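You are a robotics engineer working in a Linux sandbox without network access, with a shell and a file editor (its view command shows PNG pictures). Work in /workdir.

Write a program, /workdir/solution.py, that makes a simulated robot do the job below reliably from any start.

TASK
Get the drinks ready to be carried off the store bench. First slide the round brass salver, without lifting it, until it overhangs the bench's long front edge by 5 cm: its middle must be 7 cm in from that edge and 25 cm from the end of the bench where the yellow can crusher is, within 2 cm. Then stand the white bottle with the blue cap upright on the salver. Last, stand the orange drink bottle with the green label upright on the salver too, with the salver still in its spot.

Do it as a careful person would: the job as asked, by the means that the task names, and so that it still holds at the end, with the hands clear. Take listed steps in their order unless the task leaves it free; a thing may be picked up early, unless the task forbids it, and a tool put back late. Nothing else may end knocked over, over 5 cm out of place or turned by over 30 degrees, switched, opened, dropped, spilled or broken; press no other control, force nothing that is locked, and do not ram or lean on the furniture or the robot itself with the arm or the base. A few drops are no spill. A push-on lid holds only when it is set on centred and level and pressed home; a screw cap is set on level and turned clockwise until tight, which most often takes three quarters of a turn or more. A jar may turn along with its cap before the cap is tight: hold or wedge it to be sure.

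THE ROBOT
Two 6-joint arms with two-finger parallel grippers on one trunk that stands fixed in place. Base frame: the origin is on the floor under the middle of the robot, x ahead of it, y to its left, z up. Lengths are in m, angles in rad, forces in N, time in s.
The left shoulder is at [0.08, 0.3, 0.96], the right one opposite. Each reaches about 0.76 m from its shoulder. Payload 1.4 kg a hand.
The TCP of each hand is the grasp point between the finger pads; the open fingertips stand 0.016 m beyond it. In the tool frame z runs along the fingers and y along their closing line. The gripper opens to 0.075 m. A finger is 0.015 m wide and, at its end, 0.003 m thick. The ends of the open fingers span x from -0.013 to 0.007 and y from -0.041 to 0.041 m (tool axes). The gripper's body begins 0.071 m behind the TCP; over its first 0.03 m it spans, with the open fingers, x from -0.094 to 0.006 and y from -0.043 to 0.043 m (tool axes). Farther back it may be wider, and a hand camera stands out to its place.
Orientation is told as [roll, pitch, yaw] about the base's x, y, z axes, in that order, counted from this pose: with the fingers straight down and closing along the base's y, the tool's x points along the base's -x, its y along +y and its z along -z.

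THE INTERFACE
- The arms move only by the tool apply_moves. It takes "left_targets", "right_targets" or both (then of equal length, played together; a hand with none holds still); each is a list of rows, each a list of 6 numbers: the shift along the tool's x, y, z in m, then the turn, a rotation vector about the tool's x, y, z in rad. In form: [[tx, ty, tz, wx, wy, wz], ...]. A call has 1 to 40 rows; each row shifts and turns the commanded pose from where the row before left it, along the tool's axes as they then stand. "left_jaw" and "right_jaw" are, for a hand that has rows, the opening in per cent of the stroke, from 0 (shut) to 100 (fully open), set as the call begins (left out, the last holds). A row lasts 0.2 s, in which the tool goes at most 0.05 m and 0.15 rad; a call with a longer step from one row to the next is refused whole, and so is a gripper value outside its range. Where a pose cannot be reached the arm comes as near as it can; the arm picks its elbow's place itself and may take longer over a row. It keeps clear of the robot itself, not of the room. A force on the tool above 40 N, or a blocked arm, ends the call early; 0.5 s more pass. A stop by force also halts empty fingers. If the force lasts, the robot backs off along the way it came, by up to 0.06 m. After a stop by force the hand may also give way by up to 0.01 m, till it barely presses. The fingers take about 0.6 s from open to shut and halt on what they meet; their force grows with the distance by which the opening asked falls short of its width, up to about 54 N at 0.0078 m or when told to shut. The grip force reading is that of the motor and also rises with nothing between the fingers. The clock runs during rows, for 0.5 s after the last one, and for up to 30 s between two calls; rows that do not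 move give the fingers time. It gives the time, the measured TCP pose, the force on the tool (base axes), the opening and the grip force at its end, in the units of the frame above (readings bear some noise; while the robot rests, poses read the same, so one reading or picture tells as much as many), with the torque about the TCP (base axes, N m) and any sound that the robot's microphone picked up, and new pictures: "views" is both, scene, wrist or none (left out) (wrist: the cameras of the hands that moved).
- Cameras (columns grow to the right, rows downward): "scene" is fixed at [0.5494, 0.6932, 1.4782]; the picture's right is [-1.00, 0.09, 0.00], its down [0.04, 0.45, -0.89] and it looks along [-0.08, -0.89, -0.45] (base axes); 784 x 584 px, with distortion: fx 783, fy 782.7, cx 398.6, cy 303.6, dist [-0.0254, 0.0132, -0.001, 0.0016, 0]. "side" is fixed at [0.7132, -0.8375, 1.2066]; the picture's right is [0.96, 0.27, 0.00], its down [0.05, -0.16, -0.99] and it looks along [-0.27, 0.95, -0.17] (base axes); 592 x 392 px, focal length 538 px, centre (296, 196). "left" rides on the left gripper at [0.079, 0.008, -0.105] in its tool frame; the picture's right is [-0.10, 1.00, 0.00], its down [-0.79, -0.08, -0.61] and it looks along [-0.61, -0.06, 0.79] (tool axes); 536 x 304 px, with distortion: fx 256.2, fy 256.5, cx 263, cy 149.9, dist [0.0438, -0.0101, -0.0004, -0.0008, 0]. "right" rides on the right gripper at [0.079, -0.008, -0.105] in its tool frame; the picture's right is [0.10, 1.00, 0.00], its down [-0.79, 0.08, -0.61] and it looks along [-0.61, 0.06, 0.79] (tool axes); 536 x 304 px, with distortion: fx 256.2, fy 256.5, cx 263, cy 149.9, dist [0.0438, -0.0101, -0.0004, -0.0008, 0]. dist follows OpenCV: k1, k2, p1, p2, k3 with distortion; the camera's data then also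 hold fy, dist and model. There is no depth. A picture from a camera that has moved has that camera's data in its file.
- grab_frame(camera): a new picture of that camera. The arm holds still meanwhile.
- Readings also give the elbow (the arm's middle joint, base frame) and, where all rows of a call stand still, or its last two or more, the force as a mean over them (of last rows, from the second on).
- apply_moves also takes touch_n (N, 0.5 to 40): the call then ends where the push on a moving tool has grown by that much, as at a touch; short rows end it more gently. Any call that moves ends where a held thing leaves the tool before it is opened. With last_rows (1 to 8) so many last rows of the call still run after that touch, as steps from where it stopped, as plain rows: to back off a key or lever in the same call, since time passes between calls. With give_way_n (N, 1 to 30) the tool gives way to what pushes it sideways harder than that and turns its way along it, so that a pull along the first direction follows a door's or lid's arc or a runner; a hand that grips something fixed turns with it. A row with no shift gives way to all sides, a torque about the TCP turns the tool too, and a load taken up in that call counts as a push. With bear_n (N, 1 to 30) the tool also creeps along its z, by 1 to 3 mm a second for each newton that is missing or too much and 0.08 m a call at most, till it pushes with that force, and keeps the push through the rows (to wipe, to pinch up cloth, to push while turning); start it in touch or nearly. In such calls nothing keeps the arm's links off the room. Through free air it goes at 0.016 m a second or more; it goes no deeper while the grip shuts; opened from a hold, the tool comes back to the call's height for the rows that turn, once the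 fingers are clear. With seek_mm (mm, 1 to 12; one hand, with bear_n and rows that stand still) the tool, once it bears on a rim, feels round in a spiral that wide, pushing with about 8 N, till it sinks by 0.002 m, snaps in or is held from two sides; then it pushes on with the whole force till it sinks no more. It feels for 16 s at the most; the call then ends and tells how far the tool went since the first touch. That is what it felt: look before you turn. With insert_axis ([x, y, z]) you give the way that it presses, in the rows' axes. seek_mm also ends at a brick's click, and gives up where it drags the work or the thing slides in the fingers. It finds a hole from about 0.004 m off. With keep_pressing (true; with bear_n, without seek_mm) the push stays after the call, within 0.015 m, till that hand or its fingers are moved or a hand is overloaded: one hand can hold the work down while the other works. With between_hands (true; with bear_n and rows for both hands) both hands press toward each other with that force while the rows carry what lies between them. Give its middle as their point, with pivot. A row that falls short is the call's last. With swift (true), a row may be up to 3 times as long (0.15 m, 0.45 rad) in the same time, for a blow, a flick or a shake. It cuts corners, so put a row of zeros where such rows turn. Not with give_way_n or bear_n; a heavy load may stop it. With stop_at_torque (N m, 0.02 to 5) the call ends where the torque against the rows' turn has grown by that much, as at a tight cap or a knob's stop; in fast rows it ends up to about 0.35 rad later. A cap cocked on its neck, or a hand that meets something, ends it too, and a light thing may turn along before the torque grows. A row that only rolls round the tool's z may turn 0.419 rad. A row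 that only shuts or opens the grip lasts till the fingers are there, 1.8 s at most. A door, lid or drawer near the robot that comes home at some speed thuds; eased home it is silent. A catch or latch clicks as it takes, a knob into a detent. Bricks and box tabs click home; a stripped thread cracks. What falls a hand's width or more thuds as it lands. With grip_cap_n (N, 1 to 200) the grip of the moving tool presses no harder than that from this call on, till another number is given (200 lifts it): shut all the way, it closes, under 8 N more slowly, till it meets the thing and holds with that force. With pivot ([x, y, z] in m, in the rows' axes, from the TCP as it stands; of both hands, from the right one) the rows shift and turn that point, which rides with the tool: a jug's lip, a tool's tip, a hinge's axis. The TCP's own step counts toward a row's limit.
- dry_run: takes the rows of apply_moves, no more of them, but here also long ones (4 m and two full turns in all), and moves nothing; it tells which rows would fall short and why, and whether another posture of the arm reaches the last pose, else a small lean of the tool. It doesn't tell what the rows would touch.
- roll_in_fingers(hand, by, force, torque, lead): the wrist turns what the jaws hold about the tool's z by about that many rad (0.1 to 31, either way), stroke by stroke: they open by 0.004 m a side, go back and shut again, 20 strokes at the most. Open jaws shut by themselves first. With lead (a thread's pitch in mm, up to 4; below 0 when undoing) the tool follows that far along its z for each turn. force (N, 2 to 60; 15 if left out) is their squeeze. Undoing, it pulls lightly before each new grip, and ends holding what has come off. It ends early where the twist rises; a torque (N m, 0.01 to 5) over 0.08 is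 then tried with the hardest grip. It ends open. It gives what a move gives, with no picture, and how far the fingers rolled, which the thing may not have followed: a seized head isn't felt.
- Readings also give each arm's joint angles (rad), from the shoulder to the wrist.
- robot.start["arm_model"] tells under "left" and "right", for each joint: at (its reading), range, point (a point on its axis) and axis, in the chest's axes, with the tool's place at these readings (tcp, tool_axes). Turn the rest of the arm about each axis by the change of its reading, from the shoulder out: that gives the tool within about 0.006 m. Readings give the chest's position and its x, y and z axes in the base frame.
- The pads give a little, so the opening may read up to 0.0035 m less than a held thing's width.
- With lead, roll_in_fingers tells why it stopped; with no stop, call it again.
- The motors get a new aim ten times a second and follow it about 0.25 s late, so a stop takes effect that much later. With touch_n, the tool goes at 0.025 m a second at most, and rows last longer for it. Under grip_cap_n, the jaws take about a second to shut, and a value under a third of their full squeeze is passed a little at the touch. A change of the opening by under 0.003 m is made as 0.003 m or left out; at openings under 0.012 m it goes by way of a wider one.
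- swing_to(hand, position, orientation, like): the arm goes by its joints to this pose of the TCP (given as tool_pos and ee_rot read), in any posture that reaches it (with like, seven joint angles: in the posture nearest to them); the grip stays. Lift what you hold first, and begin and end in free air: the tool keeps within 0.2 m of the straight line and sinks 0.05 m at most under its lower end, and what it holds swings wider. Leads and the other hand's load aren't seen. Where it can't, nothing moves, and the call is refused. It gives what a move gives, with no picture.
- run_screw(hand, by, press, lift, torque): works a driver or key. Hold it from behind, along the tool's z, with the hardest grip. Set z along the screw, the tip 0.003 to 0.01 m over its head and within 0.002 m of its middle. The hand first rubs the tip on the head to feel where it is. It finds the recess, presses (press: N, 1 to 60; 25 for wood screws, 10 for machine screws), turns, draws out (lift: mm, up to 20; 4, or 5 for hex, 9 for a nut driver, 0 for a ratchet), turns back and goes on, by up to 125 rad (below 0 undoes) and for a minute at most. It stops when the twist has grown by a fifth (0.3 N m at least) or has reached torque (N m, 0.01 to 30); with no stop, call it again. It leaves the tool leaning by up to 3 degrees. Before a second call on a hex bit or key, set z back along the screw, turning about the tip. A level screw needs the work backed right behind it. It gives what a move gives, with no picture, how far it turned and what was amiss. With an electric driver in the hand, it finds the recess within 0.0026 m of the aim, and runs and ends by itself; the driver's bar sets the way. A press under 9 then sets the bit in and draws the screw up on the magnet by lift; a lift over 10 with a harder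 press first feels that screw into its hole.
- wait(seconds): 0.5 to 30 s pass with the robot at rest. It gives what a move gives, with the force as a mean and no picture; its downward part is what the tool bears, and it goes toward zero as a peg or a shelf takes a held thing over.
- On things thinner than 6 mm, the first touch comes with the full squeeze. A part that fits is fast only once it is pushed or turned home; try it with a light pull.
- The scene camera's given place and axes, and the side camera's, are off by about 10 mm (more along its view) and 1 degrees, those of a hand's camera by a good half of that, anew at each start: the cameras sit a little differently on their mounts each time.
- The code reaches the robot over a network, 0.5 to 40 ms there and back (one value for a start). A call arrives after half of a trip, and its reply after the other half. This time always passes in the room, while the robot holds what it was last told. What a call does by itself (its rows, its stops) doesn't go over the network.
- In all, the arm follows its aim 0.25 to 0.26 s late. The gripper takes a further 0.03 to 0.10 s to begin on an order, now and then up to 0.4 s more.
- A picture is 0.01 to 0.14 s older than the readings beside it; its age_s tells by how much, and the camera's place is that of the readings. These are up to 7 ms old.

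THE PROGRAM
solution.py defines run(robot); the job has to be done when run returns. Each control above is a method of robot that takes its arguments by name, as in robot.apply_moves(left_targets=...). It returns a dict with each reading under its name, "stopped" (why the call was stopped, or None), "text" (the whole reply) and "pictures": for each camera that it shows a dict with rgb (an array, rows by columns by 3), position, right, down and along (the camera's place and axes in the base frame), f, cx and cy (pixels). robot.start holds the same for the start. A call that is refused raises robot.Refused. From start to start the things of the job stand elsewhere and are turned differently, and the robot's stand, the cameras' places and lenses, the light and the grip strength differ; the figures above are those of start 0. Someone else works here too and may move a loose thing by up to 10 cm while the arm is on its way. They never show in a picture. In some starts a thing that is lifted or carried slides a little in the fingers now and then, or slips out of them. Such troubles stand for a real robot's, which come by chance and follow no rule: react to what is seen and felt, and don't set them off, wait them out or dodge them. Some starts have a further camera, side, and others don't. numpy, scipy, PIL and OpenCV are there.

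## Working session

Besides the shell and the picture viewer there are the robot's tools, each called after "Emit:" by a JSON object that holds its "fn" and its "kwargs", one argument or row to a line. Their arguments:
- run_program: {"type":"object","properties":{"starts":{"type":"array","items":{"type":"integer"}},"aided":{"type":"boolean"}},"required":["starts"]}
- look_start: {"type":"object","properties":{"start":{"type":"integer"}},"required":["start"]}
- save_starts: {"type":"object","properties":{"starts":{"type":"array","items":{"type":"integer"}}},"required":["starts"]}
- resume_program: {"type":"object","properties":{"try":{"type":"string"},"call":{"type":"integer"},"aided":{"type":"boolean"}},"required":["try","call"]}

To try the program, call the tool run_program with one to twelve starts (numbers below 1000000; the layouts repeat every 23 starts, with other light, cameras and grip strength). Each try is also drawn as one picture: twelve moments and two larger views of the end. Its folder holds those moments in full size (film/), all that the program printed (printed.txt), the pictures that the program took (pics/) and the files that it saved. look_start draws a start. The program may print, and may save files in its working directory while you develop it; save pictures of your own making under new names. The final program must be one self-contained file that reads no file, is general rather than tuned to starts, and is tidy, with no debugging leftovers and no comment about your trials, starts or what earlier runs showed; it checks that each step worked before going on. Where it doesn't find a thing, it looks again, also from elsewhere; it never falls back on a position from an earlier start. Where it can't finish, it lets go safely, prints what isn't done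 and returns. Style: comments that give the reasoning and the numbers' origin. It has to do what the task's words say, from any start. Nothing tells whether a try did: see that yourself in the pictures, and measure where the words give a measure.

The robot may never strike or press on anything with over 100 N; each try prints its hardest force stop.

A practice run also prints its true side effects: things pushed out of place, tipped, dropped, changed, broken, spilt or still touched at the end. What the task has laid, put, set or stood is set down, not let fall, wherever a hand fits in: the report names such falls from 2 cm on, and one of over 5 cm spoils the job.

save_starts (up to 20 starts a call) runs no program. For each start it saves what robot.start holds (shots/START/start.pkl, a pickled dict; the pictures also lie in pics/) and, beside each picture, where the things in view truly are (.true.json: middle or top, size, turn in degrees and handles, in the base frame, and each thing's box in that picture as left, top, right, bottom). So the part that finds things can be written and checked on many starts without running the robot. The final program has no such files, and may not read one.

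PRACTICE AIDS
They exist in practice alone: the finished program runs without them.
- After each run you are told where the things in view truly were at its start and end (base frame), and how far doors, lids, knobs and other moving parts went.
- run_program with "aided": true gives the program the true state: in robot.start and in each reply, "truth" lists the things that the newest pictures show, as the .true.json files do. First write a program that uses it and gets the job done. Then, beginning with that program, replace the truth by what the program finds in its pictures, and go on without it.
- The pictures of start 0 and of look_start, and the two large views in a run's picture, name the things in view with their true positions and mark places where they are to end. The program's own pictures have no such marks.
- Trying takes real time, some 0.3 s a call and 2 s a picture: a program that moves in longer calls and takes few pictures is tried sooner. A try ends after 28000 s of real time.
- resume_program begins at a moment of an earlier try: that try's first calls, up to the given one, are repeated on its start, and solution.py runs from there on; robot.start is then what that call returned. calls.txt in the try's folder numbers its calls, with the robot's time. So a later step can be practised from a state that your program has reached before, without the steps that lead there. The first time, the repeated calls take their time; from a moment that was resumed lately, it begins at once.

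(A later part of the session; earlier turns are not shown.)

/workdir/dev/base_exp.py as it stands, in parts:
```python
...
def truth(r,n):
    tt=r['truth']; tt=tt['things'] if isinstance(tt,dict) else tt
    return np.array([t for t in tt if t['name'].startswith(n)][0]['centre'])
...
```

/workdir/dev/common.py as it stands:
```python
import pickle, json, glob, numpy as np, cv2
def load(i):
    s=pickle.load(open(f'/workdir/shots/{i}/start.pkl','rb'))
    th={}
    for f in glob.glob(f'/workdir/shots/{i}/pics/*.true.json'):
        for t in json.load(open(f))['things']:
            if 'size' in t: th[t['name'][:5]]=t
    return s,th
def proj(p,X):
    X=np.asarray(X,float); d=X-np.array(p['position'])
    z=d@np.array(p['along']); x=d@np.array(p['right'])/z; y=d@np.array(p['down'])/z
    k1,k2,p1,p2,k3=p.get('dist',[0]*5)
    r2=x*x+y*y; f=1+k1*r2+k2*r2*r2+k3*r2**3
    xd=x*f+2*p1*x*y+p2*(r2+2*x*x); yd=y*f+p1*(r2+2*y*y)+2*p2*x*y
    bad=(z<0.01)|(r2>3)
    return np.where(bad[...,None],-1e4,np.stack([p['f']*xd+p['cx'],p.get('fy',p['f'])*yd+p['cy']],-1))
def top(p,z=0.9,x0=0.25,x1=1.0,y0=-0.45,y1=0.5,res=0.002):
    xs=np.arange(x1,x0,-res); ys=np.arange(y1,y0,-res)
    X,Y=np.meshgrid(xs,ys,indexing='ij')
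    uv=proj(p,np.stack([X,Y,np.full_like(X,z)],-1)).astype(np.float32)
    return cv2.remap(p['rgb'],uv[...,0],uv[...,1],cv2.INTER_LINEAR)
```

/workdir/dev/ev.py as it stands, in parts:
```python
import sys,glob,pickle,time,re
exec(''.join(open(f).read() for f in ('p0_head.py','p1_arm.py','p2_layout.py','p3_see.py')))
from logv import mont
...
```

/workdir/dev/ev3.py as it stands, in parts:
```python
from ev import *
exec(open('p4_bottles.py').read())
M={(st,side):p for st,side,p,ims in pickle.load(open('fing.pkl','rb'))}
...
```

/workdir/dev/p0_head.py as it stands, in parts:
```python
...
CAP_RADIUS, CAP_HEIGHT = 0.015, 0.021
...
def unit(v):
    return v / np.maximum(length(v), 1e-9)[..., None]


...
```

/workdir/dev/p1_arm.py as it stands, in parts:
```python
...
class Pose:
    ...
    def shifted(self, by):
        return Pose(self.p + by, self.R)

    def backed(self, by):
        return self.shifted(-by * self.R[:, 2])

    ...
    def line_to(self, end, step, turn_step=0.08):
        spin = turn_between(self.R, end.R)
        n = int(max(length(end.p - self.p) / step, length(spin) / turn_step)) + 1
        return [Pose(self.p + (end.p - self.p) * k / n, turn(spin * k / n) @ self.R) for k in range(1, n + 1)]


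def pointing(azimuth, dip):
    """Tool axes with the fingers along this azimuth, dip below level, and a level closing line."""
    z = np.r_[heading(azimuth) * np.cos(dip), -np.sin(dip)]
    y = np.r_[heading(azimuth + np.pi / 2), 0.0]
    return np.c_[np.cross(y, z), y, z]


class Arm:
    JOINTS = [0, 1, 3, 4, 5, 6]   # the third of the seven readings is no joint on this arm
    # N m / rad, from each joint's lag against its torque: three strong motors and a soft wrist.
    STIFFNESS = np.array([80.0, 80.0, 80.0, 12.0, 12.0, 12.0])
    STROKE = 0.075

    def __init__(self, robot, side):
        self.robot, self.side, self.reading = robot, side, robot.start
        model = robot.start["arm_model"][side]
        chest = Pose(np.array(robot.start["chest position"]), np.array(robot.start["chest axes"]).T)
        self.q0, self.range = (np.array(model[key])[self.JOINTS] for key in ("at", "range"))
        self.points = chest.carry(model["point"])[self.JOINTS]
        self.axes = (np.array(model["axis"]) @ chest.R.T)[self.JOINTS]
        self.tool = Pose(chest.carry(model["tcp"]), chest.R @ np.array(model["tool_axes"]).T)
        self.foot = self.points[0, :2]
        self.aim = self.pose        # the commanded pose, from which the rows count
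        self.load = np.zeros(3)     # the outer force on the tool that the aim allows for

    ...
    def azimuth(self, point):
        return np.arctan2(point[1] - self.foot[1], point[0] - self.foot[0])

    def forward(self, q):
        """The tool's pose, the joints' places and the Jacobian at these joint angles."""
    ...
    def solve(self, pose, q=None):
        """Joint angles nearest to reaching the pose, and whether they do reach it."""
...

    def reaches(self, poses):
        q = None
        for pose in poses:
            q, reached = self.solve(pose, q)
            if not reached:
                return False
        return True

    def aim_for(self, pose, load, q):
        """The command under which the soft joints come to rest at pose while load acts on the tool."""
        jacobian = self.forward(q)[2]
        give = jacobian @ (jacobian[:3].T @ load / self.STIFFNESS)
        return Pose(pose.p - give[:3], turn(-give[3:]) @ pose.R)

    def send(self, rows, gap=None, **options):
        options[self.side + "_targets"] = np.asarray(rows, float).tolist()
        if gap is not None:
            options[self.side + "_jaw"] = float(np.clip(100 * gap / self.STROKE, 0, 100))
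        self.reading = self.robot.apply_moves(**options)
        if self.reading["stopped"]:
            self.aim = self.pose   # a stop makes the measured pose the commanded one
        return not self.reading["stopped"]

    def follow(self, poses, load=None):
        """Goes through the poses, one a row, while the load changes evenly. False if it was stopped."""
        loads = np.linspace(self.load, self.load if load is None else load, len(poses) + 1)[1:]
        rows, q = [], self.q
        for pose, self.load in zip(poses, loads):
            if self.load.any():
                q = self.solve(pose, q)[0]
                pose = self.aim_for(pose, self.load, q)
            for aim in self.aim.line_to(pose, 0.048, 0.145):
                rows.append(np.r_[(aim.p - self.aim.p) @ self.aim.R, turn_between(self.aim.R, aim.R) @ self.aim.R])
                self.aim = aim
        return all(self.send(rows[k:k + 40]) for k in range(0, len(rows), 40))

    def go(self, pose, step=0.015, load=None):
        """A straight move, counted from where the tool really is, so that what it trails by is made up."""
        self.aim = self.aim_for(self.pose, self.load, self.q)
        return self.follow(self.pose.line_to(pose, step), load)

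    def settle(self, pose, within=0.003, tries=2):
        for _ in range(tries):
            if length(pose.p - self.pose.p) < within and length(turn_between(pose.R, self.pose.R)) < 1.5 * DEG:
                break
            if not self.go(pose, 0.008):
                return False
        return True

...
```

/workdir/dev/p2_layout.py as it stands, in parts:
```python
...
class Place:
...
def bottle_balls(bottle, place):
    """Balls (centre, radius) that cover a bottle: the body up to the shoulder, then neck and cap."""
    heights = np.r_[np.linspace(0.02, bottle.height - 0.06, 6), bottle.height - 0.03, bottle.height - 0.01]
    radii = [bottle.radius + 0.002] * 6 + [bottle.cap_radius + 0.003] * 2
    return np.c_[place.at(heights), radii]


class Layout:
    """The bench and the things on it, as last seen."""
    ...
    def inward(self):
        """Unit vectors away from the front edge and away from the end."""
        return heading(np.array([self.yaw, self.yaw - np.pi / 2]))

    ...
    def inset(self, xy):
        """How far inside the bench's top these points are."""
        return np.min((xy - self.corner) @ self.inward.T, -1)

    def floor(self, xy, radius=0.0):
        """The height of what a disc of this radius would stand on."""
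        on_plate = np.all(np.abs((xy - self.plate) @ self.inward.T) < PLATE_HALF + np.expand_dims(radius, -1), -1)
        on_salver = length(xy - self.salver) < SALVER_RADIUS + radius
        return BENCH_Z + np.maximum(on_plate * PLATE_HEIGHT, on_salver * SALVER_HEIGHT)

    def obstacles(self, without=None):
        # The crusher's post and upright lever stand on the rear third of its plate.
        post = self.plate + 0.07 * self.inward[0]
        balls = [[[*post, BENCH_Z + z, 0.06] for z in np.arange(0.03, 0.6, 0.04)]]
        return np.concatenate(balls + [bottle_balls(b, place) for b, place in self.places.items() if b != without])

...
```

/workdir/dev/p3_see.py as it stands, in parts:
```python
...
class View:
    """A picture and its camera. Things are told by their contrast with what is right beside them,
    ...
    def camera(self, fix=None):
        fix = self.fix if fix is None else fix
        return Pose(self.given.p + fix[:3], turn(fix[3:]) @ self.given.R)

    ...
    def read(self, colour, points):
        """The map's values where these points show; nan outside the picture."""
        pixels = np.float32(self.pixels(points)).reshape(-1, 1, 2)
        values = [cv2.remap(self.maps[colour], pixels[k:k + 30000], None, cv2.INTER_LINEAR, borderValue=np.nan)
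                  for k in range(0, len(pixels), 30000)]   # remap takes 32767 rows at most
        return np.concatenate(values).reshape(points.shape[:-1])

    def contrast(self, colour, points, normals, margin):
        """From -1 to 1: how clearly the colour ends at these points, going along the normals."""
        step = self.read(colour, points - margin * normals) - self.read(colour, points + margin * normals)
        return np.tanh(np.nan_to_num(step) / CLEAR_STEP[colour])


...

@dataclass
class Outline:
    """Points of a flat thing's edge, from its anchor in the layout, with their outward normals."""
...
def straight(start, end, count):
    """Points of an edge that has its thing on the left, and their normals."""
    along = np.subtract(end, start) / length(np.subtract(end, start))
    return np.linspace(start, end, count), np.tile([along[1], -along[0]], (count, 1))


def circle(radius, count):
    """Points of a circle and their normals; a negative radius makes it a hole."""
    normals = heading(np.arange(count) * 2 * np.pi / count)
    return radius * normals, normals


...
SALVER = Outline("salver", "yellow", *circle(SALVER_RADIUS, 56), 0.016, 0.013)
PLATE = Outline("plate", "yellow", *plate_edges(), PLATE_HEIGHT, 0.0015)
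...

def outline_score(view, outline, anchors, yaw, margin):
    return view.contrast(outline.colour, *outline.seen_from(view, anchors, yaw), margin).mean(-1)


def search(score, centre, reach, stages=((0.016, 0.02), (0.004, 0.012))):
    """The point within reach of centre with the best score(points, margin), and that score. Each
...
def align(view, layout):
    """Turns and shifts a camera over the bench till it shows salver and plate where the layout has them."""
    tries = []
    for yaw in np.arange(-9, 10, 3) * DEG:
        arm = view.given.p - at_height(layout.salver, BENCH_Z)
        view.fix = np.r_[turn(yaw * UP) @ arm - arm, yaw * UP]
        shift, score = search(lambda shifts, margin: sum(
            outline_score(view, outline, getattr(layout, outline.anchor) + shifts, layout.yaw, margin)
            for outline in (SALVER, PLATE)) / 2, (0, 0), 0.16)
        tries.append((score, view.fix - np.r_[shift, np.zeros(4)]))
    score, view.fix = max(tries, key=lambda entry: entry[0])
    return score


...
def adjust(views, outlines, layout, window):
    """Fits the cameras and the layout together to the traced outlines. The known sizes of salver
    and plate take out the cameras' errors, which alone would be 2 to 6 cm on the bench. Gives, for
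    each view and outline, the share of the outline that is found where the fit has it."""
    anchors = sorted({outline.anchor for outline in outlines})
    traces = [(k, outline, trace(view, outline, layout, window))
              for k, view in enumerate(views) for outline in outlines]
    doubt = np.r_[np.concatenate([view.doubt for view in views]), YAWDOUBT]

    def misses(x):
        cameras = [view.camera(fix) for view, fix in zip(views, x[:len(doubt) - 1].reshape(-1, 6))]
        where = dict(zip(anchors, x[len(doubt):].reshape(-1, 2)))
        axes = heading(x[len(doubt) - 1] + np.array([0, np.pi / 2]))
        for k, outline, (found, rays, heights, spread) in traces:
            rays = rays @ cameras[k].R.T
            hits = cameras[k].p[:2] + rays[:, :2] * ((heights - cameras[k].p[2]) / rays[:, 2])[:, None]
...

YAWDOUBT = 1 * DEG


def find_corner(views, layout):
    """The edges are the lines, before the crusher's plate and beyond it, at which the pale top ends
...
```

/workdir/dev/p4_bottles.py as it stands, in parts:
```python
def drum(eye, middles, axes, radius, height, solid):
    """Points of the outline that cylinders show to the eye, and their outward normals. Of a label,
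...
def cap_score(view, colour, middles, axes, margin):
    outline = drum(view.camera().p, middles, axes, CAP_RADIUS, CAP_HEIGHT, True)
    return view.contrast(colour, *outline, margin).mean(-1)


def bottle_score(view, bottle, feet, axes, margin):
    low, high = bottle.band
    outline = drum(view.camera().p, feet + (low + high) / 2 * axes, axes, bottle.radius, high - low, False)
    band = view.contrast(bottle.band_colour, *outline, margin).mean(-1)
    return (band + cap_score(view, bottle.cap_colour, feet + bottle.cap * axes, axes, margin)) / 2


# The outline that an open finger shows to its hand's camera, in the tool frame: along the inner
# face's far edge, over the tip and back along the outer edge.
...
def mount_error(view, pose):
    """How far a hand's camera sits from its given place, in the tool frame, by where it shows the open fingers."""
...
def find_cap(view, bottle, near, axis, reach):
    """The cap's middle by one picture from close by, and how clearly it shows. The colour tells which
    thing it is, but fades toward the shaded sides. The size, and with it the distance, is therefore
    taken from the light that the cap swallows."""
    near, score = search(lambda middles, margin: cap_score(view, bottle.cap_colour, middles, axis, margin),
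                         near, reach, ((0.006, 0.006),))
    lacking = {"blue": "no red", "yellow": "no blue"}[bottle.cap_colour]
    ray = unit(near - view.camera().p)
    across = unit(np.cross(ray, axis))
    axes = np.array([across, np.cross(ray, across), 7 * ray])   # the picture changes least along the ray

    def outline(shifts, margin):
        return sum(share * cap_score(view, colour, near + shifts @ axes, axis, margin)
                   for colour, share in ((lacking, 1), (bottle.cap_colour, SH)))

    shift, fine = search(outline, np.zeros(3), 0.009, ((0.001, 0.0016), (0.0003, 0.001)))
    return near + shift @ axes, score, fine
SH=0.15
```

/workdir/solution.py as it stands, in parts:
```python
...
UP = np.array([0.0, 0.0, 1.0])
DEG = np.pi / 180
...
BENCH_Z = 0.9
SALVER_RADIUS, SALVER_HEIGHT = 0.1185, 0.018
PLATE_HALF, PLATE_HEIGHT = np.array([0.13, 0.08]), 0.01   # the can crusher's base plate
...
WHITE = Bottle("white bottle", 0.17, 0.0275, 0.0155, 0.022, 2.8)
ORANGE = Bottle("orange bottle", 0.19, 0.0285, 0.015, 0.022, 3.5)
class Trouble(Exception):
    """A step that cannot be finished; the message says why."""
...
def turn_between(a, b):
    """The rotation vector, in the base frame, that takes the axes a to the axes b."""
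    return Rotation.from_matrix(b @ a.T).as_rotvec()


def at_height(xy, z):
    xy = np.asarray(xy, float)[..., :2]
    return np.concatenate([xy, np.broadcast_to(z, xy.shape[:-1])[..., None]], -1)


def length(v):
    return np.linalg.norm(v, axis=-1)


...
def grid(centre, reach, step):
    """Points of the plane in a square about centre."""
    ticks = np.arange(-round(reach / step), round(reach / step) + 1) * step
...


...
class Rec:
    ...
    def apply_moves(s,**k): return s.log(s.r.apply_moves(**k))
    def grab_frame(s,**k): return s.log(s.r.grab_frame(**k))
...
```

```bash
cd /workdir/dev && python3 - <<'E'
s=open('p1_arm.py').read()
a=s.index('    def reaches(')
s=s[:a]+'''    def aim_for(self, pose, load, q):
        """The command under which the soft joints come to rest at pose while load acts on the tool."""
        free, _, jacobian = self.forward(q)
        braced = self.forward(q - jacobian[:3].T @ load / self.STIFFNESS)[0]
        return Pose(pose.p + braced.p - free.p, braced.R @ free.R.T @ pose.R)

    def send(self, rows, gap=None, **options):
        options[self.side + "_targets"] = np.asarray(rows, float).tolist()
        if gap is not None:
            options[self.side + "_jaw"] = float(100 * gap / OPEN)
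        self.reading = self.robot.apply_moves(**options)
        if self.reading["stopped"]:
            self.aim, self.load = self.pose, np.zeros(3)   # a stop makes the measured pose the commanded one
            raise Trouble(f"the {self.side} arm was stopped: {self.reading['stopped']}")

    def follow(self, poses, load=None):
        """Goes through the poses, one a row, while the load changes evenly. The rows count from where
        the tool really is, so that what it trails its command by is made up."""
        loads = np.linspace(self.load, self.load if load is None else load, len(poses) + 1)[1:]
        rows, q = [], self.q
        last = self.aim_for(self.pose, self.load, q)
        for pose, self.load in zip(poses, loads):
            if self.load.any():
                q = self.solve(pose, q)[0]
                pose = self.aim_for(pose, self.load, q)
            for aim in last.line_to(pose, 0.048, 0.145):
                rows.append(np.r_[(aim.p - last.p) @ last.R, turn_between(last.R, aim.R) @ last.R])
                last = aim
        for k in range(0, len(rows), 40):
            self.send(rows[k:k + 40])

    def go(self, pose, step=0.015, load=None):
        self.follow(self.pose.line_to(pose, step), load)

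    def settle(self, pose, within=0.003):
        """Works off what the joints' friction has left of a move."""
        for _ in range(2):
            if length(pose.p - self.pose.p) > within or length(turn_between(pose.R, self.pose.R)) > 2 * DEG:
                self.go(pose, 0.008)

    def bear(self, load):
        """Takes up or gives up a load over a second, without moving the tool."""
        self.follow([self.pose] * 5, np.asarray(load, float))

    def jaw(self, gap, force=200):
        self.send(np.zeros((2, 6)), gap, grip_cap_n=force)

    def sweep(self, *poses):
        """Goes through the poses on a way that is straight in the joints, so that all of it is in reach."""
        way, q = [], self.q
        for pose in poses:
            end = self.solve(pose)[0]
            n = int(np.max(np.abs(end - q) / [0.06, 0.07, 0.09, 0.11, 0.11, 0.11])) + 1
            way += [self.forward(between)[0] for between in np.linspace(q, end, n + 1)[1:]]
            q = end
        self.follow(way)

    def body(self, q, gap):
        """Balls (centre, radius) that cover forearm, wrist, camera, gripper and fingers."""
        balls = [(-0.044, 0, -0.15, 0.045), (0.083, 0, -0.11, 0.028), (0.045, 0, -0.112, 0.018)]
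        for side in -1, 1:
            balls += [(-0.003, side * gap / 2, 0.006, 0.01), (-0.01, side * gap / 2, -0.022, 0.017),
                      (-0.02, side * (gap / 2 + 0.008), -0.056, 0.026), (-0.044, side * 0.015, -0.09, 0.05)]
        balls = np.array(balls)
        pose, joints, _ = self.forward(q)
        forearm = np.r_[np.linspace(joints[2], joints[3], 5), joints[4:5]]
        return np.r_[np.c_[pose.carry(balls[:, :3]), balls[:, 3]], np.c_[forearm, np.full(6, 0.042)]]


'''
s=s.replace("self.aim, self.load = self.pose, np.zeros(3)","self.load = np.zeros(3)").replace("    STROKE = 0.075\n","").replace("        self.aim = self.pose        # the commanded pose, from which the rows count\n","").replace("np.zeros(3)     # the outer force on the tool that the aim allows for","np.zeros(3)   # the outer force on the tool that the commands allow for")
s=s.replace("@dataclass\nclass Pose","OPEN = 0.075\n\n\n@dataclass\nclass Pose")
open('p1_arm.py','w').write(s)

s=open('p2_layout.py').read()
s=s[:s.index('    def obstacles(')]+'''    def level(self, xy, radius):
        """Whether a disc of this radius would stand with all of its bottom on one thing."""
        top = self.floor(xy, radius)
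        return (top == self.floor(xy, -radius)) & ((self.inset(xy) > radius) | (top > BENCH_Z))

    def room(self, balls, without=None):
        """The least air between these balls and what stands on the bench."""
        post = self.plate + 0.07 * self.inward[0]   # post and upright lever stand on the plate's rear third
        others = np.concatenate([[[*post, BENCH_Z + z, 0.06] for z in np.arange(0.03, 0.6, 0.04)]]
                                + [bottle_balls(b, place) for b, place in self.places.items() if b != without])
        return np.min(length(balls[:, None, :3] - others[:, :3]) - balls[:, 3:] - others[:, 3])

    def headroom(self, balls):
        """The least air between these balls and the bench, the salver or the plate."""
        above = balls[:, 2] - self.floor(balls[:, :2], balls[:, 3] / 2)
        beside = np.minimum(-self.inset(balls[:, :2]), length(balls[:, :2] - self.salver) - SALVER_RADIUS)
        return np.min(np.maximum(above, beside) - balls[:, 3])

    def served(self, bottle):
        """Whether the bottle stands on the salver, inside the rim, which is 2 cm wide."""
        place = self.places[bottle]
        return place.upright and length(place.foot[:2] - self.salver) < SALVER_RADIUS - 0.02 - bottle.radius


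'''
open('p2_layout.py','w').write(s)

s=open('p3_see.py').read()
s=s.replace("YAWDOUBT]","1 * DEG]   # the robot faces the bench").replace("YAWDOUBT = 1 * DEG\n\n\n","")
s=s.replace('''FRONT = Outline("corner", "pale", *straight((0, -0.015), (0, -0.55), 40), 0.0, -0.032)
END = Outline("corner", "pale", *straight((0.36, 0), (0.015, 0), 36), 0.0, 0.0)''','''# The pale top shows some millimetres short of the bench's outer measures: 8 in front, 3 at the end.
FRONT = Outline("corner", "pale", *straight((0.008, -0.02), (0.008, -0.55), 40), 0.0, -0.032)
END = Outline("corner", "pale", *straight((0.36, -0.003), (0.025, -0.003), 36), 0.0, 0.0)''')
s=s.replace("for outline in (SALVER, PLATE)) / 2, (0, 0), 0.16)","for outline in (SALVER, PLATE)) / 2, np.zeros(2), 0.16)")
s=s.rstrip('\n')+'''


def find_bench(views):
    """Salver, plate and the bench's corner, found afresh, and the cameras set right by them."""
    ahead = np.array([0.6, 0.0])   # the search covers all that the arms can reach
    guesses = [[search(lambda anchors, margin: outline_score(view, outline, anchors, 0.0, margin), ahead, 0.4)
                for outline in (SALVER, PLATE)] for view in views]
    for guess in sorted(guesses, key=lambda pair: -min(pair[0][1], pair[1][1])):
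        layout = Layout()
        (layout.salver, _), (layout.plate, _) = guess
        for view in views:
            align(view, layout)
        for window in 0.02, 0.012, 0.008:
            adjust(views, (SALVER, PLATE), layout, window)
        layout.corner = find_corner(views, layout)
        for window in 0.015, 0.01, 0.008:
            shares = adjust(views, (SALVER, PLATE, FRONT, END), layout, window)
        print("  shares", shares.T.ravel().round(1), "yaw", round(layout.yaw / DEG, 1))   #D
        if np.all(shares.sum(0) > [0.9, 0.9, 0.6, 0.5]):   # in whole outlines, over all pictures together
            return layout
    raise Trouble("the salver, the can crusher and the bench's edges are not all in sight")
'''
open('p3_see.py','w').write(s)

s=open('p4_bottles.py').read()
a=s.index('def bottle_score'); b=s.index('# The outline that an open finger')
s=s[:a]+'''def bottle_score(views, bottle, feet, axes):
    """About 0.6 for each picture that shows the bottle at such a place. Cap and band are multiplied,
    as other things have one of their colours, but nothing else has both."""
    low, high = bottle.band
    cap = band = 0.0
    for view in views:
        outline = drum(view.camera().p, feet + (low + high) / 2 * axes, axes, bottle.radius, high - low, False)
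        band += view.contrast(bottle.band_colour, *outline, 0.008).mean(-1)
        cap += cap_score(view, bottle.cap_colour, feet + bottle.cap * axes, axes, 0.008)
    return np.sqrt(np.maximum(cap, 0) * np.maximum(band, 0))


def find_standing(views, bottle, layout, centre, reach):
    """The likeliest place of the upright bottle, and its score."""
    spots = grid(centre, reach, 0.006)
    spots = spots[layout.inset(spots) > -0.03]
    scores = bottle_score(views, bottle, at_height(spots, layout.floor(spots)), UP)
    near = length(spots - spots[scores.argmax()]) < 0.03
    xy = np.average(spots[near], 0, np.maximum(scores[near] - 0.85 * scores.max(), 1e-9))   # the peak is flat
    return Place(at_height(xy, layout.floor(xy)), UP), scores.max()


def find_bottle(views, bottle, layout):
    place, score = find_standing(views, bottle, layout, layout.corner + np.array([0.25, 0.3]) @ layout.inward, 0.3)
    print("  ", bottle.name, place.foot, round(score, 2))   #D
    if score < 0.75:   # more than one picture can give
        raise Trouble(f"the {bottle.name} is not seen standing on the bench")
    return place


'''+s[b:]
s=s.replace("SH)","0.15)").replace("SH=0.15\n","\n\n").replace("shift, fine = search(outline, np.zeros(3), 0.009, ((0.001, 0.0016), (0.0003, 0.001)))\n    return near + shift @ axes, score, fine","shift, _ = search(outline, np.zeros(3), 0.009, ((0.001, 0.0016), (0.0003, 0.001)))\n    return near + shift @ axes, score")
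open('p4_bottles.py','w').write(s)

open('p5_plan.py','w').write('''# ---------------------------------------------------------------------------------- plans

TIP = np.array([0.004, 0.0, 0.016])           # in the tool frame: the shut fingertips' lower corner,
PAD = np.array([-0.004, 0.0, -0.006])         # and the middle of the pads, where a cap is held
CARRY = 0.02        # a bottle's height over what it crosses: twice what the arm strays by, yet no fall if it slips
LEAST_ROOM = 0.012  # about the error of a bottle's place
AMPLE_ROOM = 0.035
ALOFT = BENCH_Z + SALVER_HEIGHT + ORANGE.height + 0.03   # what stays above this passes over the bottles


def stations(corners, step):
    """Points along a broken line, at most step apart."""
    legs = [np.linspace(a, b, int(length(b - a) / step) + 2)[1:] for a, b in zip(corners, corners[1:])]
    return np.concatenate([[corners[0]], *legs])


def aloft(pose):
    """The pose, raised till the fingers and the camera under them pass over the bottles."""
    lowest = min(pose.carry(TIP)[2], pose.carry([0.083, 0.0, -0.11])[2] - 0.028)
    return pose.shifted(max(ALOFT - lowest, 0.0) * UP)


def tightness(room):
    return np.inf if room < LEAST_ROOM else 100 * max(AMPLE_ROOM - room, 0.0)


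def strain(arm, poses, gap, layout, without=None):
    """What speaks against these poses: 1 for each cm of room that is lacking, and as much for each
    0.1 rad by which a joint is too near its end or the elbow too straight. Infinite if they won't do."""
    q, balls, cramp = None, [], 0.0
    for pose in poses:
        q, reached = arm.solve(pose, q)
        if not reached:
            return np.inf
        balls.append(arm.body(q, gap))
        cramp = max(cramp, 0.9 - q[2], *(0.12 - np.abs(q - arm.range.T).min(0)))
    balls = np.concatenate(balls)
    clear_of_bench = layout.headroom(balls[balls[:, 3] > 0.0175]) + 0.005   # but for the fingers' ends
    return 10 * cramp + tightness(min(layout.room(balls, without), clear_of_bench))


@dataclass
class Drag:
    """How the salver is to be slid."""
    arm: Arm
    dip: float
    way: np.ndarray   # of the fingertips

    def pose(self, xy, z=BENCH_Z + SALVER_HEIGHT):
        axes = pointing(self.arm.azimuth(xy), self.dip)
        return Pose(at_height(xy, z) - axes @ TIP, axes)


def salver_way(layout):
    """The salver's way to its spot, and the bottle that blocks it, if any. Where the straight way
    would graze something, it goes out to the edge first and then along it."""
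    ahead, aside = (layout.spot - layout.salver) @ layout.inward.T

    def rooms(way):
        middles = stations(way, 0.01)
        beyond = np.maximum(np.abs((middles - layout.plate) @ layout.inward.T) - PLATE_HALF, 0)
        found = {None: length(beyond) - SALVER_RADIUS}
        for bottle, place in layout.places.items():
            if length(place.foot[:2] - layout.salver) > SALVER_RADIUS:
                found[bottle] = length(middles - place.foot[:2]) - SALVER_RADIUS - bottle.radius
        return found

    ways = [np.array([layout.salver, layout.spot])]
    if abs(aside) > 0.04 and abs(ahead) > 0.015:
        ways += [np.array([layout.salver, layout.spot - share * aside * layout.inward[1], layout.spot])
                 for share in (0.4, 0.7, 1.0)]
    way = max(ways, key=lambda way: min(0.02, *(room[1:].min() for room in rooms(way).values())))
    return way, next((bottle for bottle, room in rooms(way).items() if bottle and room[1:].min() < min(0.004, room[0])), None)


def plan_drag(arms, layout, way):
    """The fingertips press on the salver's middle, where they do not spin it, or beside the bottles
    that stand there; and always over the bench, where they cannot tip it."""
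    options = []
    for arm, offset in itertools.product(arms, np.r_[[np.zeros(2)], circle(0.035, 8)[0], circle(0.085, 12)[0]]):
        if layout.inset(way + offset).min() < min(0.03, layout.inset(way).min()):
            continue
        for dip in 70, 62, 55, 49, 44:
            cost = 40 * length(offset) + (70 - dip) / 40
            if cost < min(options, key=cheapest, default=[np.inf])[0]:
                drag = Drag(arm, dip * DEG, way + offset)
                poses = [drag.pose(xy) for xy in stations(drag.way, 0.04)]
                poses = [poses[0].shifted(0.07 * UP), *poses, poses[-1].shifted(0.07 * UP)]
                poses = [aloft(poses[0].backed(0.1)), poses[0].backed(0.08), *poses, poses[-1].backed(0.08), aloft(poses[-1].backed(0.1))]
                options.append((cost + strain(arm, poses, 0.0, layout), drag))
    return best(options, "no hand gets at the salver")


def cheapest(option):
    return option[0]


def best(options, complaint):
    cost, choice = min(options, key=cheapest, default=(np.inf, None))
    if cost == np.inf:
        raise Trouble(complaint)
    print("  plan cost %.1f" % cost, choice.arm.side, "dip", round(choice.dip / DEG), getattr(choice, "skews", np.zeros(1))[[0, -1]] / DEG, choice.way[[0, len(choice.way) // 2, -1]].ravel())   #D
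    return choice


def holding(arm, bottle, xy, z, dip, skew):
    """The pose that has the cap of a bottle between the pads, when its foot is at xy and z."""
    axes = pointing(arm.azimuth(xy) + skew, dip)
    return Pose(at_height(xy, z + bottle.cap) - axes @ PAD, axes)


def lead_in(grip):
    """The poses by which the open hand comes to a cap, and in reverse leaves it."""
    return [aloft(grip.backed(0.11)), grip.backed(0.09), grip.backed(0.045), grip]


@dataclass
class Carry:
    """How a bottle is to be moved. The dip stays, so the bottle stays upright; the skew, by which
    the fingers point past the line from the arm's foot, may change on the way."""
    arm: Arm
    bottle: Bottle
    dip: float
    way: np.ndarray
    skews: np.ndarray

    def pose(self, k, z):
        return holding(self.arm, self.bottle, self.way[k], z, self.dip, self.skews[k])


def plan_carry(arms, layout, bottle, goals):
    """The best hand, grip, goal and way for a bottle. Goals are pairs of a cost and a place."""
    start = layout.places[bottle].foot[:2]

    def grip_at(arm, dip, xy):
        options = []
        for skew in np.array([0, -15, 15, -30, 30, -50, 50, -70, 70]) * DEG:
            if 2 * abs(skew) < min(options, default=[np.inf])[0]:
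                grip = holding(arm, bottle, xy, layout.floor(xy), dip, skew)
                poses = lead_in(grip) + [grip.shifted(2 * CARRY * UP)]
                options.append((2 * abs(skew) + strain(arm, poses, OPEN, layout, bottle), skew))
        return min(options)

    ends = []
    for arm, dip in itertools.product(arms, np.array([20, 10, 30, 0, 42, -8, 55, -15]) * DEG):
        cost, first = grip_at(arm, dip, start)
        cost += 2 * abs(dip - 20 * DEG) + length(start - arm.foot)
        for dislike, goal in goals if cost < np.inf else []:
            more, last = grip_at(arm, dip, goal)
            ends.append((cost + dislike + more, arm, dip, first, last, goal))

    options = []
    for cost, arm, dip, first, last, goal in sorted(ends, key=cheapest)[:12]:
        for via in sorted(grid((start + goal) / 2, 0.2, 0.04), key=lambda via: length(via - [start, goal]).sum()):
            detour = 5 * (length(via - [start, goal]).sum() - length(goal - start))
            if cost + detour >= min(options, key=cheapest, default=[np.inf])[0]:
                break
            way = stations([start, via, goal], 0.012)
            balls = np.concatenate([bottle_balls(bottle, Place(foot, UP)) for foot in at_height(way[3:], BENCH_Z + CARRY)] or [np.zeros((1, 4))])
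            near = tightness(layout.room(balls, bottle))
            if near < np.inf and layout.inset(way).min() >= min(0.05, *layout.inset(way[[0, -1]])):
                carry = Carry(arm, bottle, dip, way, np.linspace(first, last, len(way)))
                poses = [carry.pose(k, layout.floor(way[k]) + CARRY) for k in range(0, len(way), 2)]
                options.append((cost + detour + near + strain(arm, poses, 2 * CAP_RADIUS, layout, bottle), carry))
    return best(options, f"no hand can move the {bottle.name} without touching something else")


def places_on_salver(layout, bottle):
    """The bottles stand 9 cm apart, which leaves room for the open fingers, and along the bench's
    edge or inside of that line, so that their weight cannot tip the salver. The first takes the side
    away from the second, which then need not be carried round it."""
    other = layout.places[ORANGE if bottle is WHITE else WHITE].foot[:2]
    far = np.sign((layout.salver - other) @ layout.inward[1]) or 1.0
    offsets = [(0.0, 0.0, 0.045), (0.6, 0.0, 0.056), (1.0, 0.03, 0.04), (1.5, 0.05, 0.0), (2.0, 0.0, -0.045)]
    return [(dislike, layout.salver + np.array([ahead, far * aside]) @ layout.inward) for dislike, ahead, aside in offsets]


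def places_aside(layout, bottle, lanes):
    """Free places on the bench's front half, as near to the bottle as keeps it out of the lanes."""
    spots = grid(layout.places[bottle].foot[:2], 0.3, 0.03)
    depth = (spots - layout.plate) @ layout.inward[0]
    spots = spots[(depth < 0) & (layout.inset(spots) > 0.05) & (layout.floor(spots, 0.05) == BENCH_Z)]
    away = length(spots[:, None] - np.concatenate([stations(lane, 0.02) for lane in lanes])).min(1)
    costs = 100 * np.maximum(0.18 - away, 0) + 5 * length(spots - layout.places[bottle].foot[:2])
    return [(costs[k], spots[k]) for k in np.argsort(costs)[:8]]


''')

open('p6_job.py','w').write('''# ---------------------------------------------------------------------------------- the job

# Joint angles at which a hand is drawn back, high over the bench's edge, and its camera looks over the
# work. The first pair is the usual one, the others are for looking from elsewhere.
POSTS = [{"left": [-0.18, -0.5, 1.22, 1.47, 1.38, -1.88], "right": [1.0, -0.43, 1.07, 1.48, 2.15, -1.9]},
         {"left": [0.72, -0.49, 1.04, 1.48, 2.02, -1.9], "right": [0.74, -0.88, 1.72, 1.48, 1.55, 0.37]},
         {"left": [0.41, -0.9, 1.57, 1.48, 1.93, -1.45], "right": [0.0, -0.9, 1.57, 1.48, 0.74, 1.9]}]


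class Job:
    def __init__(self, robot):
        self.robot = robot
        self.arms = [Arm(robot, "right"), Arm(robot, "left")]
        self.post = POSTS[0]
        self.layout = None
        self.fixes = {}     # the cameras' corrections from the last survey
        self.drags = 0
        self.busy = None    # the arm that is away from its post,
        self.way_out = []   # and the poses by which it comes free

    # Looking

    def view(self, camera, fix=None):
        return View(self.robot.grab_frame(camera=camera)["pictures"][camera], camera == "scene", fix)

    def take_post(self, arm, *by_way_of):
        arm.sweep(*by_way_of, arm.forward(np.array(self.post[arm.side]))[0])
        if arm.gap < OPEN - 0.005:
            arm.jaw(OPEN)   # the camera looks between the fingers

    def survey(self):
        """Finds everything afresh, with both hands out of the way; failing that, from their other posts."""
        for post in [self.post] + [post for post in POSTS if post is not self.post]:
            if post is not self.post:
                self.post = post
                for arm in self.arms:
                    self.take_post(arm)
            views = {camera: self.view(camera) for camera in ("scene", "left", "right")}
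            try:
                layout = find_bench(list(views.values()))
                print("SURVEY salver", layout.salver, "off", ((layout.salver - layout.spot) * 1000).round(), "corner", layout.corner, "plate", (layout.plate - layout.corner) @ layout.inward.T)   #D
                layout.places = {bottle: find_bottle(views.values(), bottle, layout) for bottle in (WHITE, ORANGE)}
            except Trouble as trouble:
                complaint = str(trouble)
                print("  survey:", complaint)   #D
                continue
            self.layout, self.fixes = layout, {camera: view.fix for camera, view in views.items()}
            return
        raise Trouble(complaint)

    def glance(self, *bottles):
        """Makes sure that nobody has moved the salver or these bottles, by the cameras that have stood still
        since the survey. The working arm may hide a thing, so it counts as moved only if it shows elsewhere."""
        layout = self.layout
        views = [self.view(camera, fix) for camera, fix in self.fixes.items() if camera != self.busy.side]

        def salver_score(middles, margin):
            return sum(outline_score(view, SALVER, middles, layout.yaw, margin) for view in views)

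        middle, score = search(salver_score, layout.salver, 0.13)
        sightings = [("salver", middle - layout.salver, score, salver_score(layout.salver, 0.012))]
        for bottle in bottles:
            foot = layout.places[bottle].foot
            place, score = find_standing(views, bottle, layout, foot[:2], 0.12)
            sightings.append((bottle.name, place.foot - foot, score, bottle_score(views, bottle, foot, UP)))
        print("  glance", *["%d %.2f/%.2f;" % (1000 * length(s[1]), s[2], s[3]) for s in sightings])   #D
        for name, shift, there, here in sightings:
            if length(shift) > 0.012 and there > 0.5 and here < 0.7 * there:
                raise Trouble(f"the {name} has been moved")

    def see_cap(self, arm, bottle, near, reach):
        """Where the cap is as the arm's own readings count, which are up to 2.5 cm off the truth."""
        view = self.view(arm.side)
        error, fingers = mount_error(view, arm.pose)
        view.fix[:3] = arm.pose.R @ error
        cap, score = find_cap(view, bottle, near, UP, reach)
        print("  cap", ((cap - near) * 1000).round(), "in hand", (((cap - arm.pose.p) @ arm.pose.R - PAD) * 1000).round(), "%.2f %.2f" % (score, fingers))   #D
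        if score < 0.6 or length(cap - near) > 1.3 * reach:
            raise Trouble(f"the {bottle.name}'s cap is not where it was seen")
        return cap

    # Acting

    def come_free(self):
        """Takes the working hand off its work and back to its post."""
        if self.busy:
            arm = self.busy
            if arm.load.any():
                arm.bear(np.zeros(3))
            if self.pressing:
                arm.go(arm.pose.shifted(0.07 * UP))
            else:
                arm.jaw(OPEN)
            arm.go(arm.pose.backed(0.08))
            self.take_post(arm, aloft(arm.pose.backed(0.02)))
            self.busy = None

    def slide_salver(self):
        way, blocker = salver_way(self.layout)
        if blocker:
            return self.move(blocker, places_aside(self.layout, blocker, [way]))
        drag = plan_drag(self.arms, self.layout, way)
        arm, touch = drag.arm, drag.pose(drag.way[0])
        self.busy, self.pressing = arm, True
        arm.jaw(0.0)
        above = touch.shifted(0.07 * UP)
        arm.sweep(aloft(above.backed(0.1)), above.backed(0.08), above)
        self.glance(WHITE, ORANGE)
        arm.go(touch.shifted(0.03 * UP))
        arm.go(touch.shifted(-0.008 * UP), 0.005)
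        # The pads grip brass better than brass grips the bench: under 7 N it follows a pull of half that.
        arm.bear(7 * UP)
        self.drags += 1
        tip = arm.pose.carry(TIP)
        print("  touch", ((tip - touch.carry(TIP)) * 1000).round())   #D
        for a, b in zip(way, way[1:]):
            along = unit(b - a)
            arm.bear([*(-3.5 * along), 7])
            end = drag.pose(tip[:2] + b - way[0] + 0.004 * along, tip[2])   # the pads creep by some 4 mm
            arm.go(end, 0.008)
        arm.settle(end)
        print("  drag end", ((arm.pose.p - end.p) * 1000).round())   #D

    def grip(self, carry):
        """Brings the open fingers round the cap, by the hand's own camera, and shuts them."""
        arm, bottle = carry.arm, carry.bottle
        high, far, _, grip = lead_in(carry.pose(0, self.layout.places[bottle].foot[2]))
        arm.sweep(high)
        self.glance(WHITE, ORANGE)
        arm.go(far, 0.02)
        self.glance(WHITE, ORANGE)
        cap = grip.carry(PAD)
        for reach, short in (0.045, 0.045), (0.024, 0.0), (0.018, 0.0), (0.018, 0.0), (0.018, 0.0):
            cap = self.see_cap(arm, bottle, cap, reach)
            if np.all(np.abs((cap - arm.pose.carry(PAD)) @ grip.R) < [0.005, 0.005, 0.007]):
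                break
            goal = Pose(cap - grip.R @ PAD, grip.R).backed(short)
            arm.go(goal, 0.01)
            if not short:
                arm.settle(goal)
        arm.jaw(0.0, force=10)   # slowly at first, so that the finger that touches first does not topple it
        arm.jaw(0.0)
        print("  gap", arm.gap)   #D
        if abs(arm.gap - 2 * CAP_RADIUS) > 0.009:
            raise Trouble(f"the fingers have not got the {bottle.name}'s cap")

    def move(self, bottle, goals):
        layout = self.layout
        carry = plan_carry(self.arms, layout, bottle, goals)
        arm = self.busy = carry.arm
        self.pressing = False
        self.grip(carry)

        # The bottle stands, so the grip tells how the arm's readings differ from the layout.
        planned, taken = carry.pose(0, layout.places[bottle].foot[2]), arm.pose

        def held(k, z):
            pose = carry.pose(k, z)
            return Pose(pose.p + taken.p - planned.p, pose.R @ planned.R.T @ taken.R)

        # It rises only where it has to, 3 cm before a rim.
        heights = np.maximum.accumulate(layout.floor(carry.way, bottle.radius + 0.03)) + CARRY
        arm.bear(-bottle.weight * UP)
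        for height, leg in itertools.groupby(range(1, len(heights)), key=heights.__getitem__):
            leg = list(leg)
            start = held(leg[0] - 1, height)
            arm.go(start, 0.006)
            arm.settle(start, 0.005)
            print("  leg", height, ((arm.pose.p - start.p) * 1000).round(), arm.gap)   #D
            arm.follow([held(k, height) for k in leg])
            print("   end", ((arm.pose.p - held(leg[-1], height).p) * 1000).round(), arm.gap)   #D
        arm.settle(held(-1, heights[-1]))
        arm.go(held(-1, layout.floor(carry.way[-1]) - 0.004), 0.004)
        z = arm.pose.p[2]   #D
        arm.bear(0.5 * UP)
        print("  down", round(1000 * (z - arm.pose.p[2])), ((arm.pose.p - held(-1, layout.floor(carry.way[-1])).p) * 1000).round(), arm.gap)   #D

    def serve(self, bottle):
        self.move(bottle, places_on_salver(self.layout, bottle))

    def open_steps(self):
        """What the last survey shows to be left to do, in the task's order."""
        layout, steps = self.layout, []
        # The task allows 2 cm, of which the survey's own error takes up to 8 mm. While the salver is
        # bare, another drag costs little.
        bare = not any(map(layout.served, layout.places))
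        if length(layout.salver - layout.spot) > (0.006 if bare and self.drags < 4 else 0.012):
            steps.append(("sliding the salver to its spot", self.slide_salver))
        for bottle in WHITE, ORANGE:
            if not layout.served(bottle):
                steps.append((f"standing the {bottle.name} on the salver", lambda bottle=bottle: self.serve(bottle)))
        return steps

    def work(self):
        for arm in self.arms:
            # The hands begin below the bench's top and close to it: back first, then up.
            back = Pose(np.r_[0.27, arm.pose.p[1], BENCH_Z], arm.pose.R)
            arm.follow(arm.pose.line_to(back, 0.03) + back.line_to(back.shifted([-0.02, 0, 0.1]), 0.03))
            self.take_post(arm)
        for _ in range(16):
            self.survey()
            steps = self.open_steps()
            if not steps:
                return
            print("STEP", steps[0][0], round(self.arms[0].reading["time"]), round(self.arms[1].reading["time"]))   #D
            try:
                steps[0][1]()
            except Trouble as trouble:
                print(f"While {steps[0][0]}, {trouble}.")
            self.come_free()
        raise Trouble("too many attempts")


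def run(robot):
    np.set_printoptions(precision=3, suppress=True, linewidth=200)   #D
    job = Job(robot)
    try:
        job.work()
        print("Done: the salver is in its spot with both bottles upright on it.")
    except Trouble as trouble:
        print("Not done:", trouble)
''')
E
cat > build.sh <<'E'
#!/bin/bash
cd /workdir/dev
if [ "$1" = final ]; then cat p[0-9]_*.py | grep -v '#D$' > ../solution.py; else cat p[0-9]_*.py > ../solution.py; fi
cat p[0-9]_*.py > sol.py
python3 -c "import ast;ast.parse(open('/workdir/solution.py').read())"; wc -l ../solution.py
E
chmod +x build.sh; ./build.sh
cat > tplan.py <<'E'
from sol import *
import pickle,time,sys,glob,json
from common import load
np.set_printoptions(precision=3,suppress=True,linewidth=200)
CORNER={0:(.39,.2),2:(.39,.35),8:(.34,.3),4:(.44,.25),9:(.39,.25),11:(.39,.3),14:(.34,.3),15:(.39,.35),18:(.34,.3),21:(.39,.25),6:(.39,.25),12:(.39,.25),17:(.44,.15),16:(.39,.3),1:(.39,.3)}
class F: start=load(0)[0]
arms=[Arm(F,'right'),Arm(F,'left')]
def mk(i):
    s,th=load(i); lay=Layout(); lay.corner=np.array(CORNER[i])+[.004,0]; lay.plate=np.array(CORNER[i])+[.362,-.3]; lay.salver=np.array(th['brass']['centre'][:2])
    lay.places={b:Place(at_height(th[n]['centre'],.9),UP) for b,n in ((WHITE,'ayran'),(ORANGE,'guava'))}; return lay
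if __name__=='__main__':
  for i in sorted(CORNER):
    lay=mk(i); t=time.time(); way,bl=salver_way(lay); print(i,len(way),bl)
    try:
        plan_drag(arms,lay,way); lay.salver=lay.spot
        for b in (WHITE,ORANGE):
            c=plan_carry(arms,lay,b,places_on_salver(lay,b)); lay.places[b]=Place(at_height(c.way[-1],.918),UP)
    except Trouble as e: print('  !!',e)
    print('  t %.1f'%(time.time()-t))
E
python3 tplan.py
```

```text
1043 ../solution.py
0 3 NoneTraceback (most recent call last):
  File "/workdir/dev/tplan.py", line 15, in <module>
    plan_drag(arms,lay,way); lay.salver=lay.spot
    ~~~~~~~~~^^^^^^^^^^^^^^
  File "/workdir/dev/sol.py", line 725, in plan_drag
    options.append((cost + strain(arm, poses, 0.0, layout), drag))
                           ~~~~~~^^^^^^^^^^^^^^^^^^^^^^^^^
  File "/workdir/dev/sol.py", line 674, in strain
    return 10 * cramp + tightness(min(layout.room(balls, without), clear_of_bench))
                                      ~~~~~~~~~~~^^^^^^^^^^^^^^^^
  File "/workdir/dev/sol.py", line 307, in room
    + [bottle_balls(b, place) for b, place in self.places.items() if b != without])
       ~~~~~~~~~~~~^^^^^^^^^^
  File "/workdir/dev/sol.py", line 264, in bottle_balls
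    radii = [bottle.radius + 0.002] * 6 + [bottle.cap_radius + 0.003] * 2
                                           ^^^^^^^^^^^^^^^^^
AttributeError: 'Bottle' object has no attribute 'cap_radius'
```

```bash
cd /workdir/dev && sed -i 's/bottle.cap_radius + 0.003/CAP_RADIUS + 0.003/' p2_layout.py && ./build.sh && python3 tplan.py
```

```text
1043 ../solution.py
0 3 None
  plan cost 0.5 right dip 49 [0. 0.] [ 0.514 -0.256  0.464 -0.256  0.464 -0.05 ]
  plan cost 0.5 left dip 20 [0. 0.] [ 0.515  0.15   0.49   0.028  0.464 -0.095]
  plan cost 4.0 left dip -8 [0. 0.] [0.741 0.045 0.603 0.026 0.464 0.006]
  t 3.8
1 3 None
  plan cost 1.6 right dip 44 [0. 0.] [ 0.51  -0.145  0.464 -0.145  0.464  0.05 ]
  plan cost 0.4 left dip 20 [0. 0.] [0.441 0.244 0.453 0.124 0.464 0.005]
  plan cost 1.6 left dip 10 [0. 0.] [0.677 0.144 0.571 0.125 0.464 0.106]
  t 2.3
2 3 None
  plan cost 1.4 left dip 49 [0. 0.] [0.503 0.053 0.464 0.053 0.464 0.1  ]
  plan cost 0.4 left dip 20 [0. 0.] [0.471 0.28  0.468 0.168 0.464 0.055]
  plan cost 2.3 left dip -8 [0. 0.] [0.775 0.263 0.62  0.209 0.464 0.156]
  t 2.5
4 3 None
  plan cost 2.1 right dip 44 [0. 0.] [ 0.523 -0.136  0.479 -0.136  0.479  0.   ]
  plan cost 0.5 left dip 20 [0. 0.] [ 0.53   0.216  0.522  0.085  0.514 -0.045]
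  plan cost 2.3 left dip -8 [0. 0.] [0.736 0.077 0.625 0.067 0.514 0.056]
  t 3.4
6 3 None
  plan cost 1.2 right dip 49 [0. 0.] [ 0.491 -0.14   0.464 -0.14   0.464  0.   ]
  plan cost 0.5 left dip 20 [0. 0.] [ 0.502  0.213  0.483  0.084  0.464 -0.045]
  plan cost 1.6 left dip 10 [0. 0.] [0.654 0.074 0.559 0.065 0.464 0.056]
  t 3.5
8 3 None
  plan cost 0.8 right dip 49 [0. 0.] [ 0.464 -0.154  0.414 -0.154  0.414  0.05 ]
  plan cost 2.7 left dip 20 [0. 0.] [0.593 0.193 0.504 0.099 0.414 0.005]
  plan cost 1.2 left dip 20 [0. 0.] [0.618 0.275 0.516 0.191 0.414 0.106]
  t 2.1
9 3 None
  plan cost 1.2 right dip 49 [0. 0.] [ 0.524 -0.181  0.464 -0.181  0.464  0.   ]
  plan cost 0.5 left dip 20 [0. 0.] [ 0.585  0.205  0.524  0.08   0.464 -0.045]
  plan cost 1.6 left dip 10 [0. 0.] [0.675 0.144 0.57  0.1   0.464 0.056]
  t 2.1
11 3 None
  plan cost 1.6 right dip 44 [0. 0.] [ 0.506 -0.162  0.464 -0.098  0.464  0.05 ]
  plan cost 0.7 left dip 20 [0. 0.] [0.644 0.277 0.527 0.156 0.464 0.005]
  plan cost 1.2 left dip 20 [0. 0.] [0.63  0.135 0.547 0.12  0.464 0.106]
  t 2.6
12 3 None
  plan cost 1.2 right dip 49 [0. 0.] [ 0.516 -0.204  0.464 -0.204  0.464  0.   ]
  plan cost 0.5 left dip 20 [0. 0.] [ 0.509  0.2    0.487  0.078  0.464 -0.045]
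  plan cost 2.0 left dip 0 [0. 0.] [0.743 0.218 0.604 0.137 0.464 0.056]
  t 2.5
14 3 None
  plan cost 0.8 right dip 49 [0. 0.] [ 0.461 -0.109  0.414 -0.109  0.414  0.05 ]
  plan cost 0.3 left dip 20 [0. 0.] [0.394 0.246 0.404 0.126 0.414 0.005]
  plan cost 1.2 left dip 20 [0. 0.] [0.61  0.146 0.512 0.126 0.414 0.106]
  t 2.6
15 3 None
  plan cost 1.6 left dip 44 [0. 0.] [ 0.505 -0.001  0.464 -0.001  0.464  0.1  ]
  plan cost 0.5 left dip 20 [0. 0.] [0.601 0.317 0.532 0.186 0.464 0.055]
  plan cost 2.3 left dip -8 [0. 0.] [0.775 0.284 0.62  0.22  0.464 0.156]
  t 2.2
16 3 None
  plan cost 1.6 right dip 44 [0. 0.] [ 0.5   -0.083  0.464 -0.083  0.464  0.05 ]
  plan cost 0.4 left dip 20 [0. 0.] [0.493 0.25  0.479 0.128 0.464 0.005]
  plan cost 1.2 left dip 20 [0. 0.] [0.61  0.231 0.537 0.168 0.464 0.106]
  t 2.6
17 3 None
  plan cost 1.6 right dip 44 [0. 0.] [ 0.56  -0.148  0.514 -0.134  0.514 -0.1  ]
  plan cost 0.6 right dip 20 [0. 0.] [ 0.476  0.075  0.495 -0.035  0.514 -0.145]
  plan cost 5.7 left dip -15 [0. 0.] [ 0.771  0.112  0.643  0.034  0.514 -0.044]
  t 5.6
18 3 None
  plan cost 0.8 right dip 49 [0. 0.] [ 0.458 -0.161  0.414 -0.098  0.414  0.05 ]
  plan cost 0.4 left dip 20 [0. 0.] [0.428 0.254 0.421 0.13  0.414 0.005]
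  plan cost 1.1 left dip 20 [0. 0.] [0.591 0.251 0.502 0.178 0.414 0.106]
  t 2.3
21 3 None
  plan cost 1.2 right dip 49 [0. 0.] [ 0.499 -0.067  0.464 -0.067  0.464  0.   ]
  plan cost 0.4 left dip 20 [0. 0.] [ 0.441  0.189  0.453  0.072  0.464 -0.045]
  plan cost 2.0 left dip 0 [0. 0.] [0.741 0.162 0.603 0.109 0.464 0.056]
  t 2.5
```

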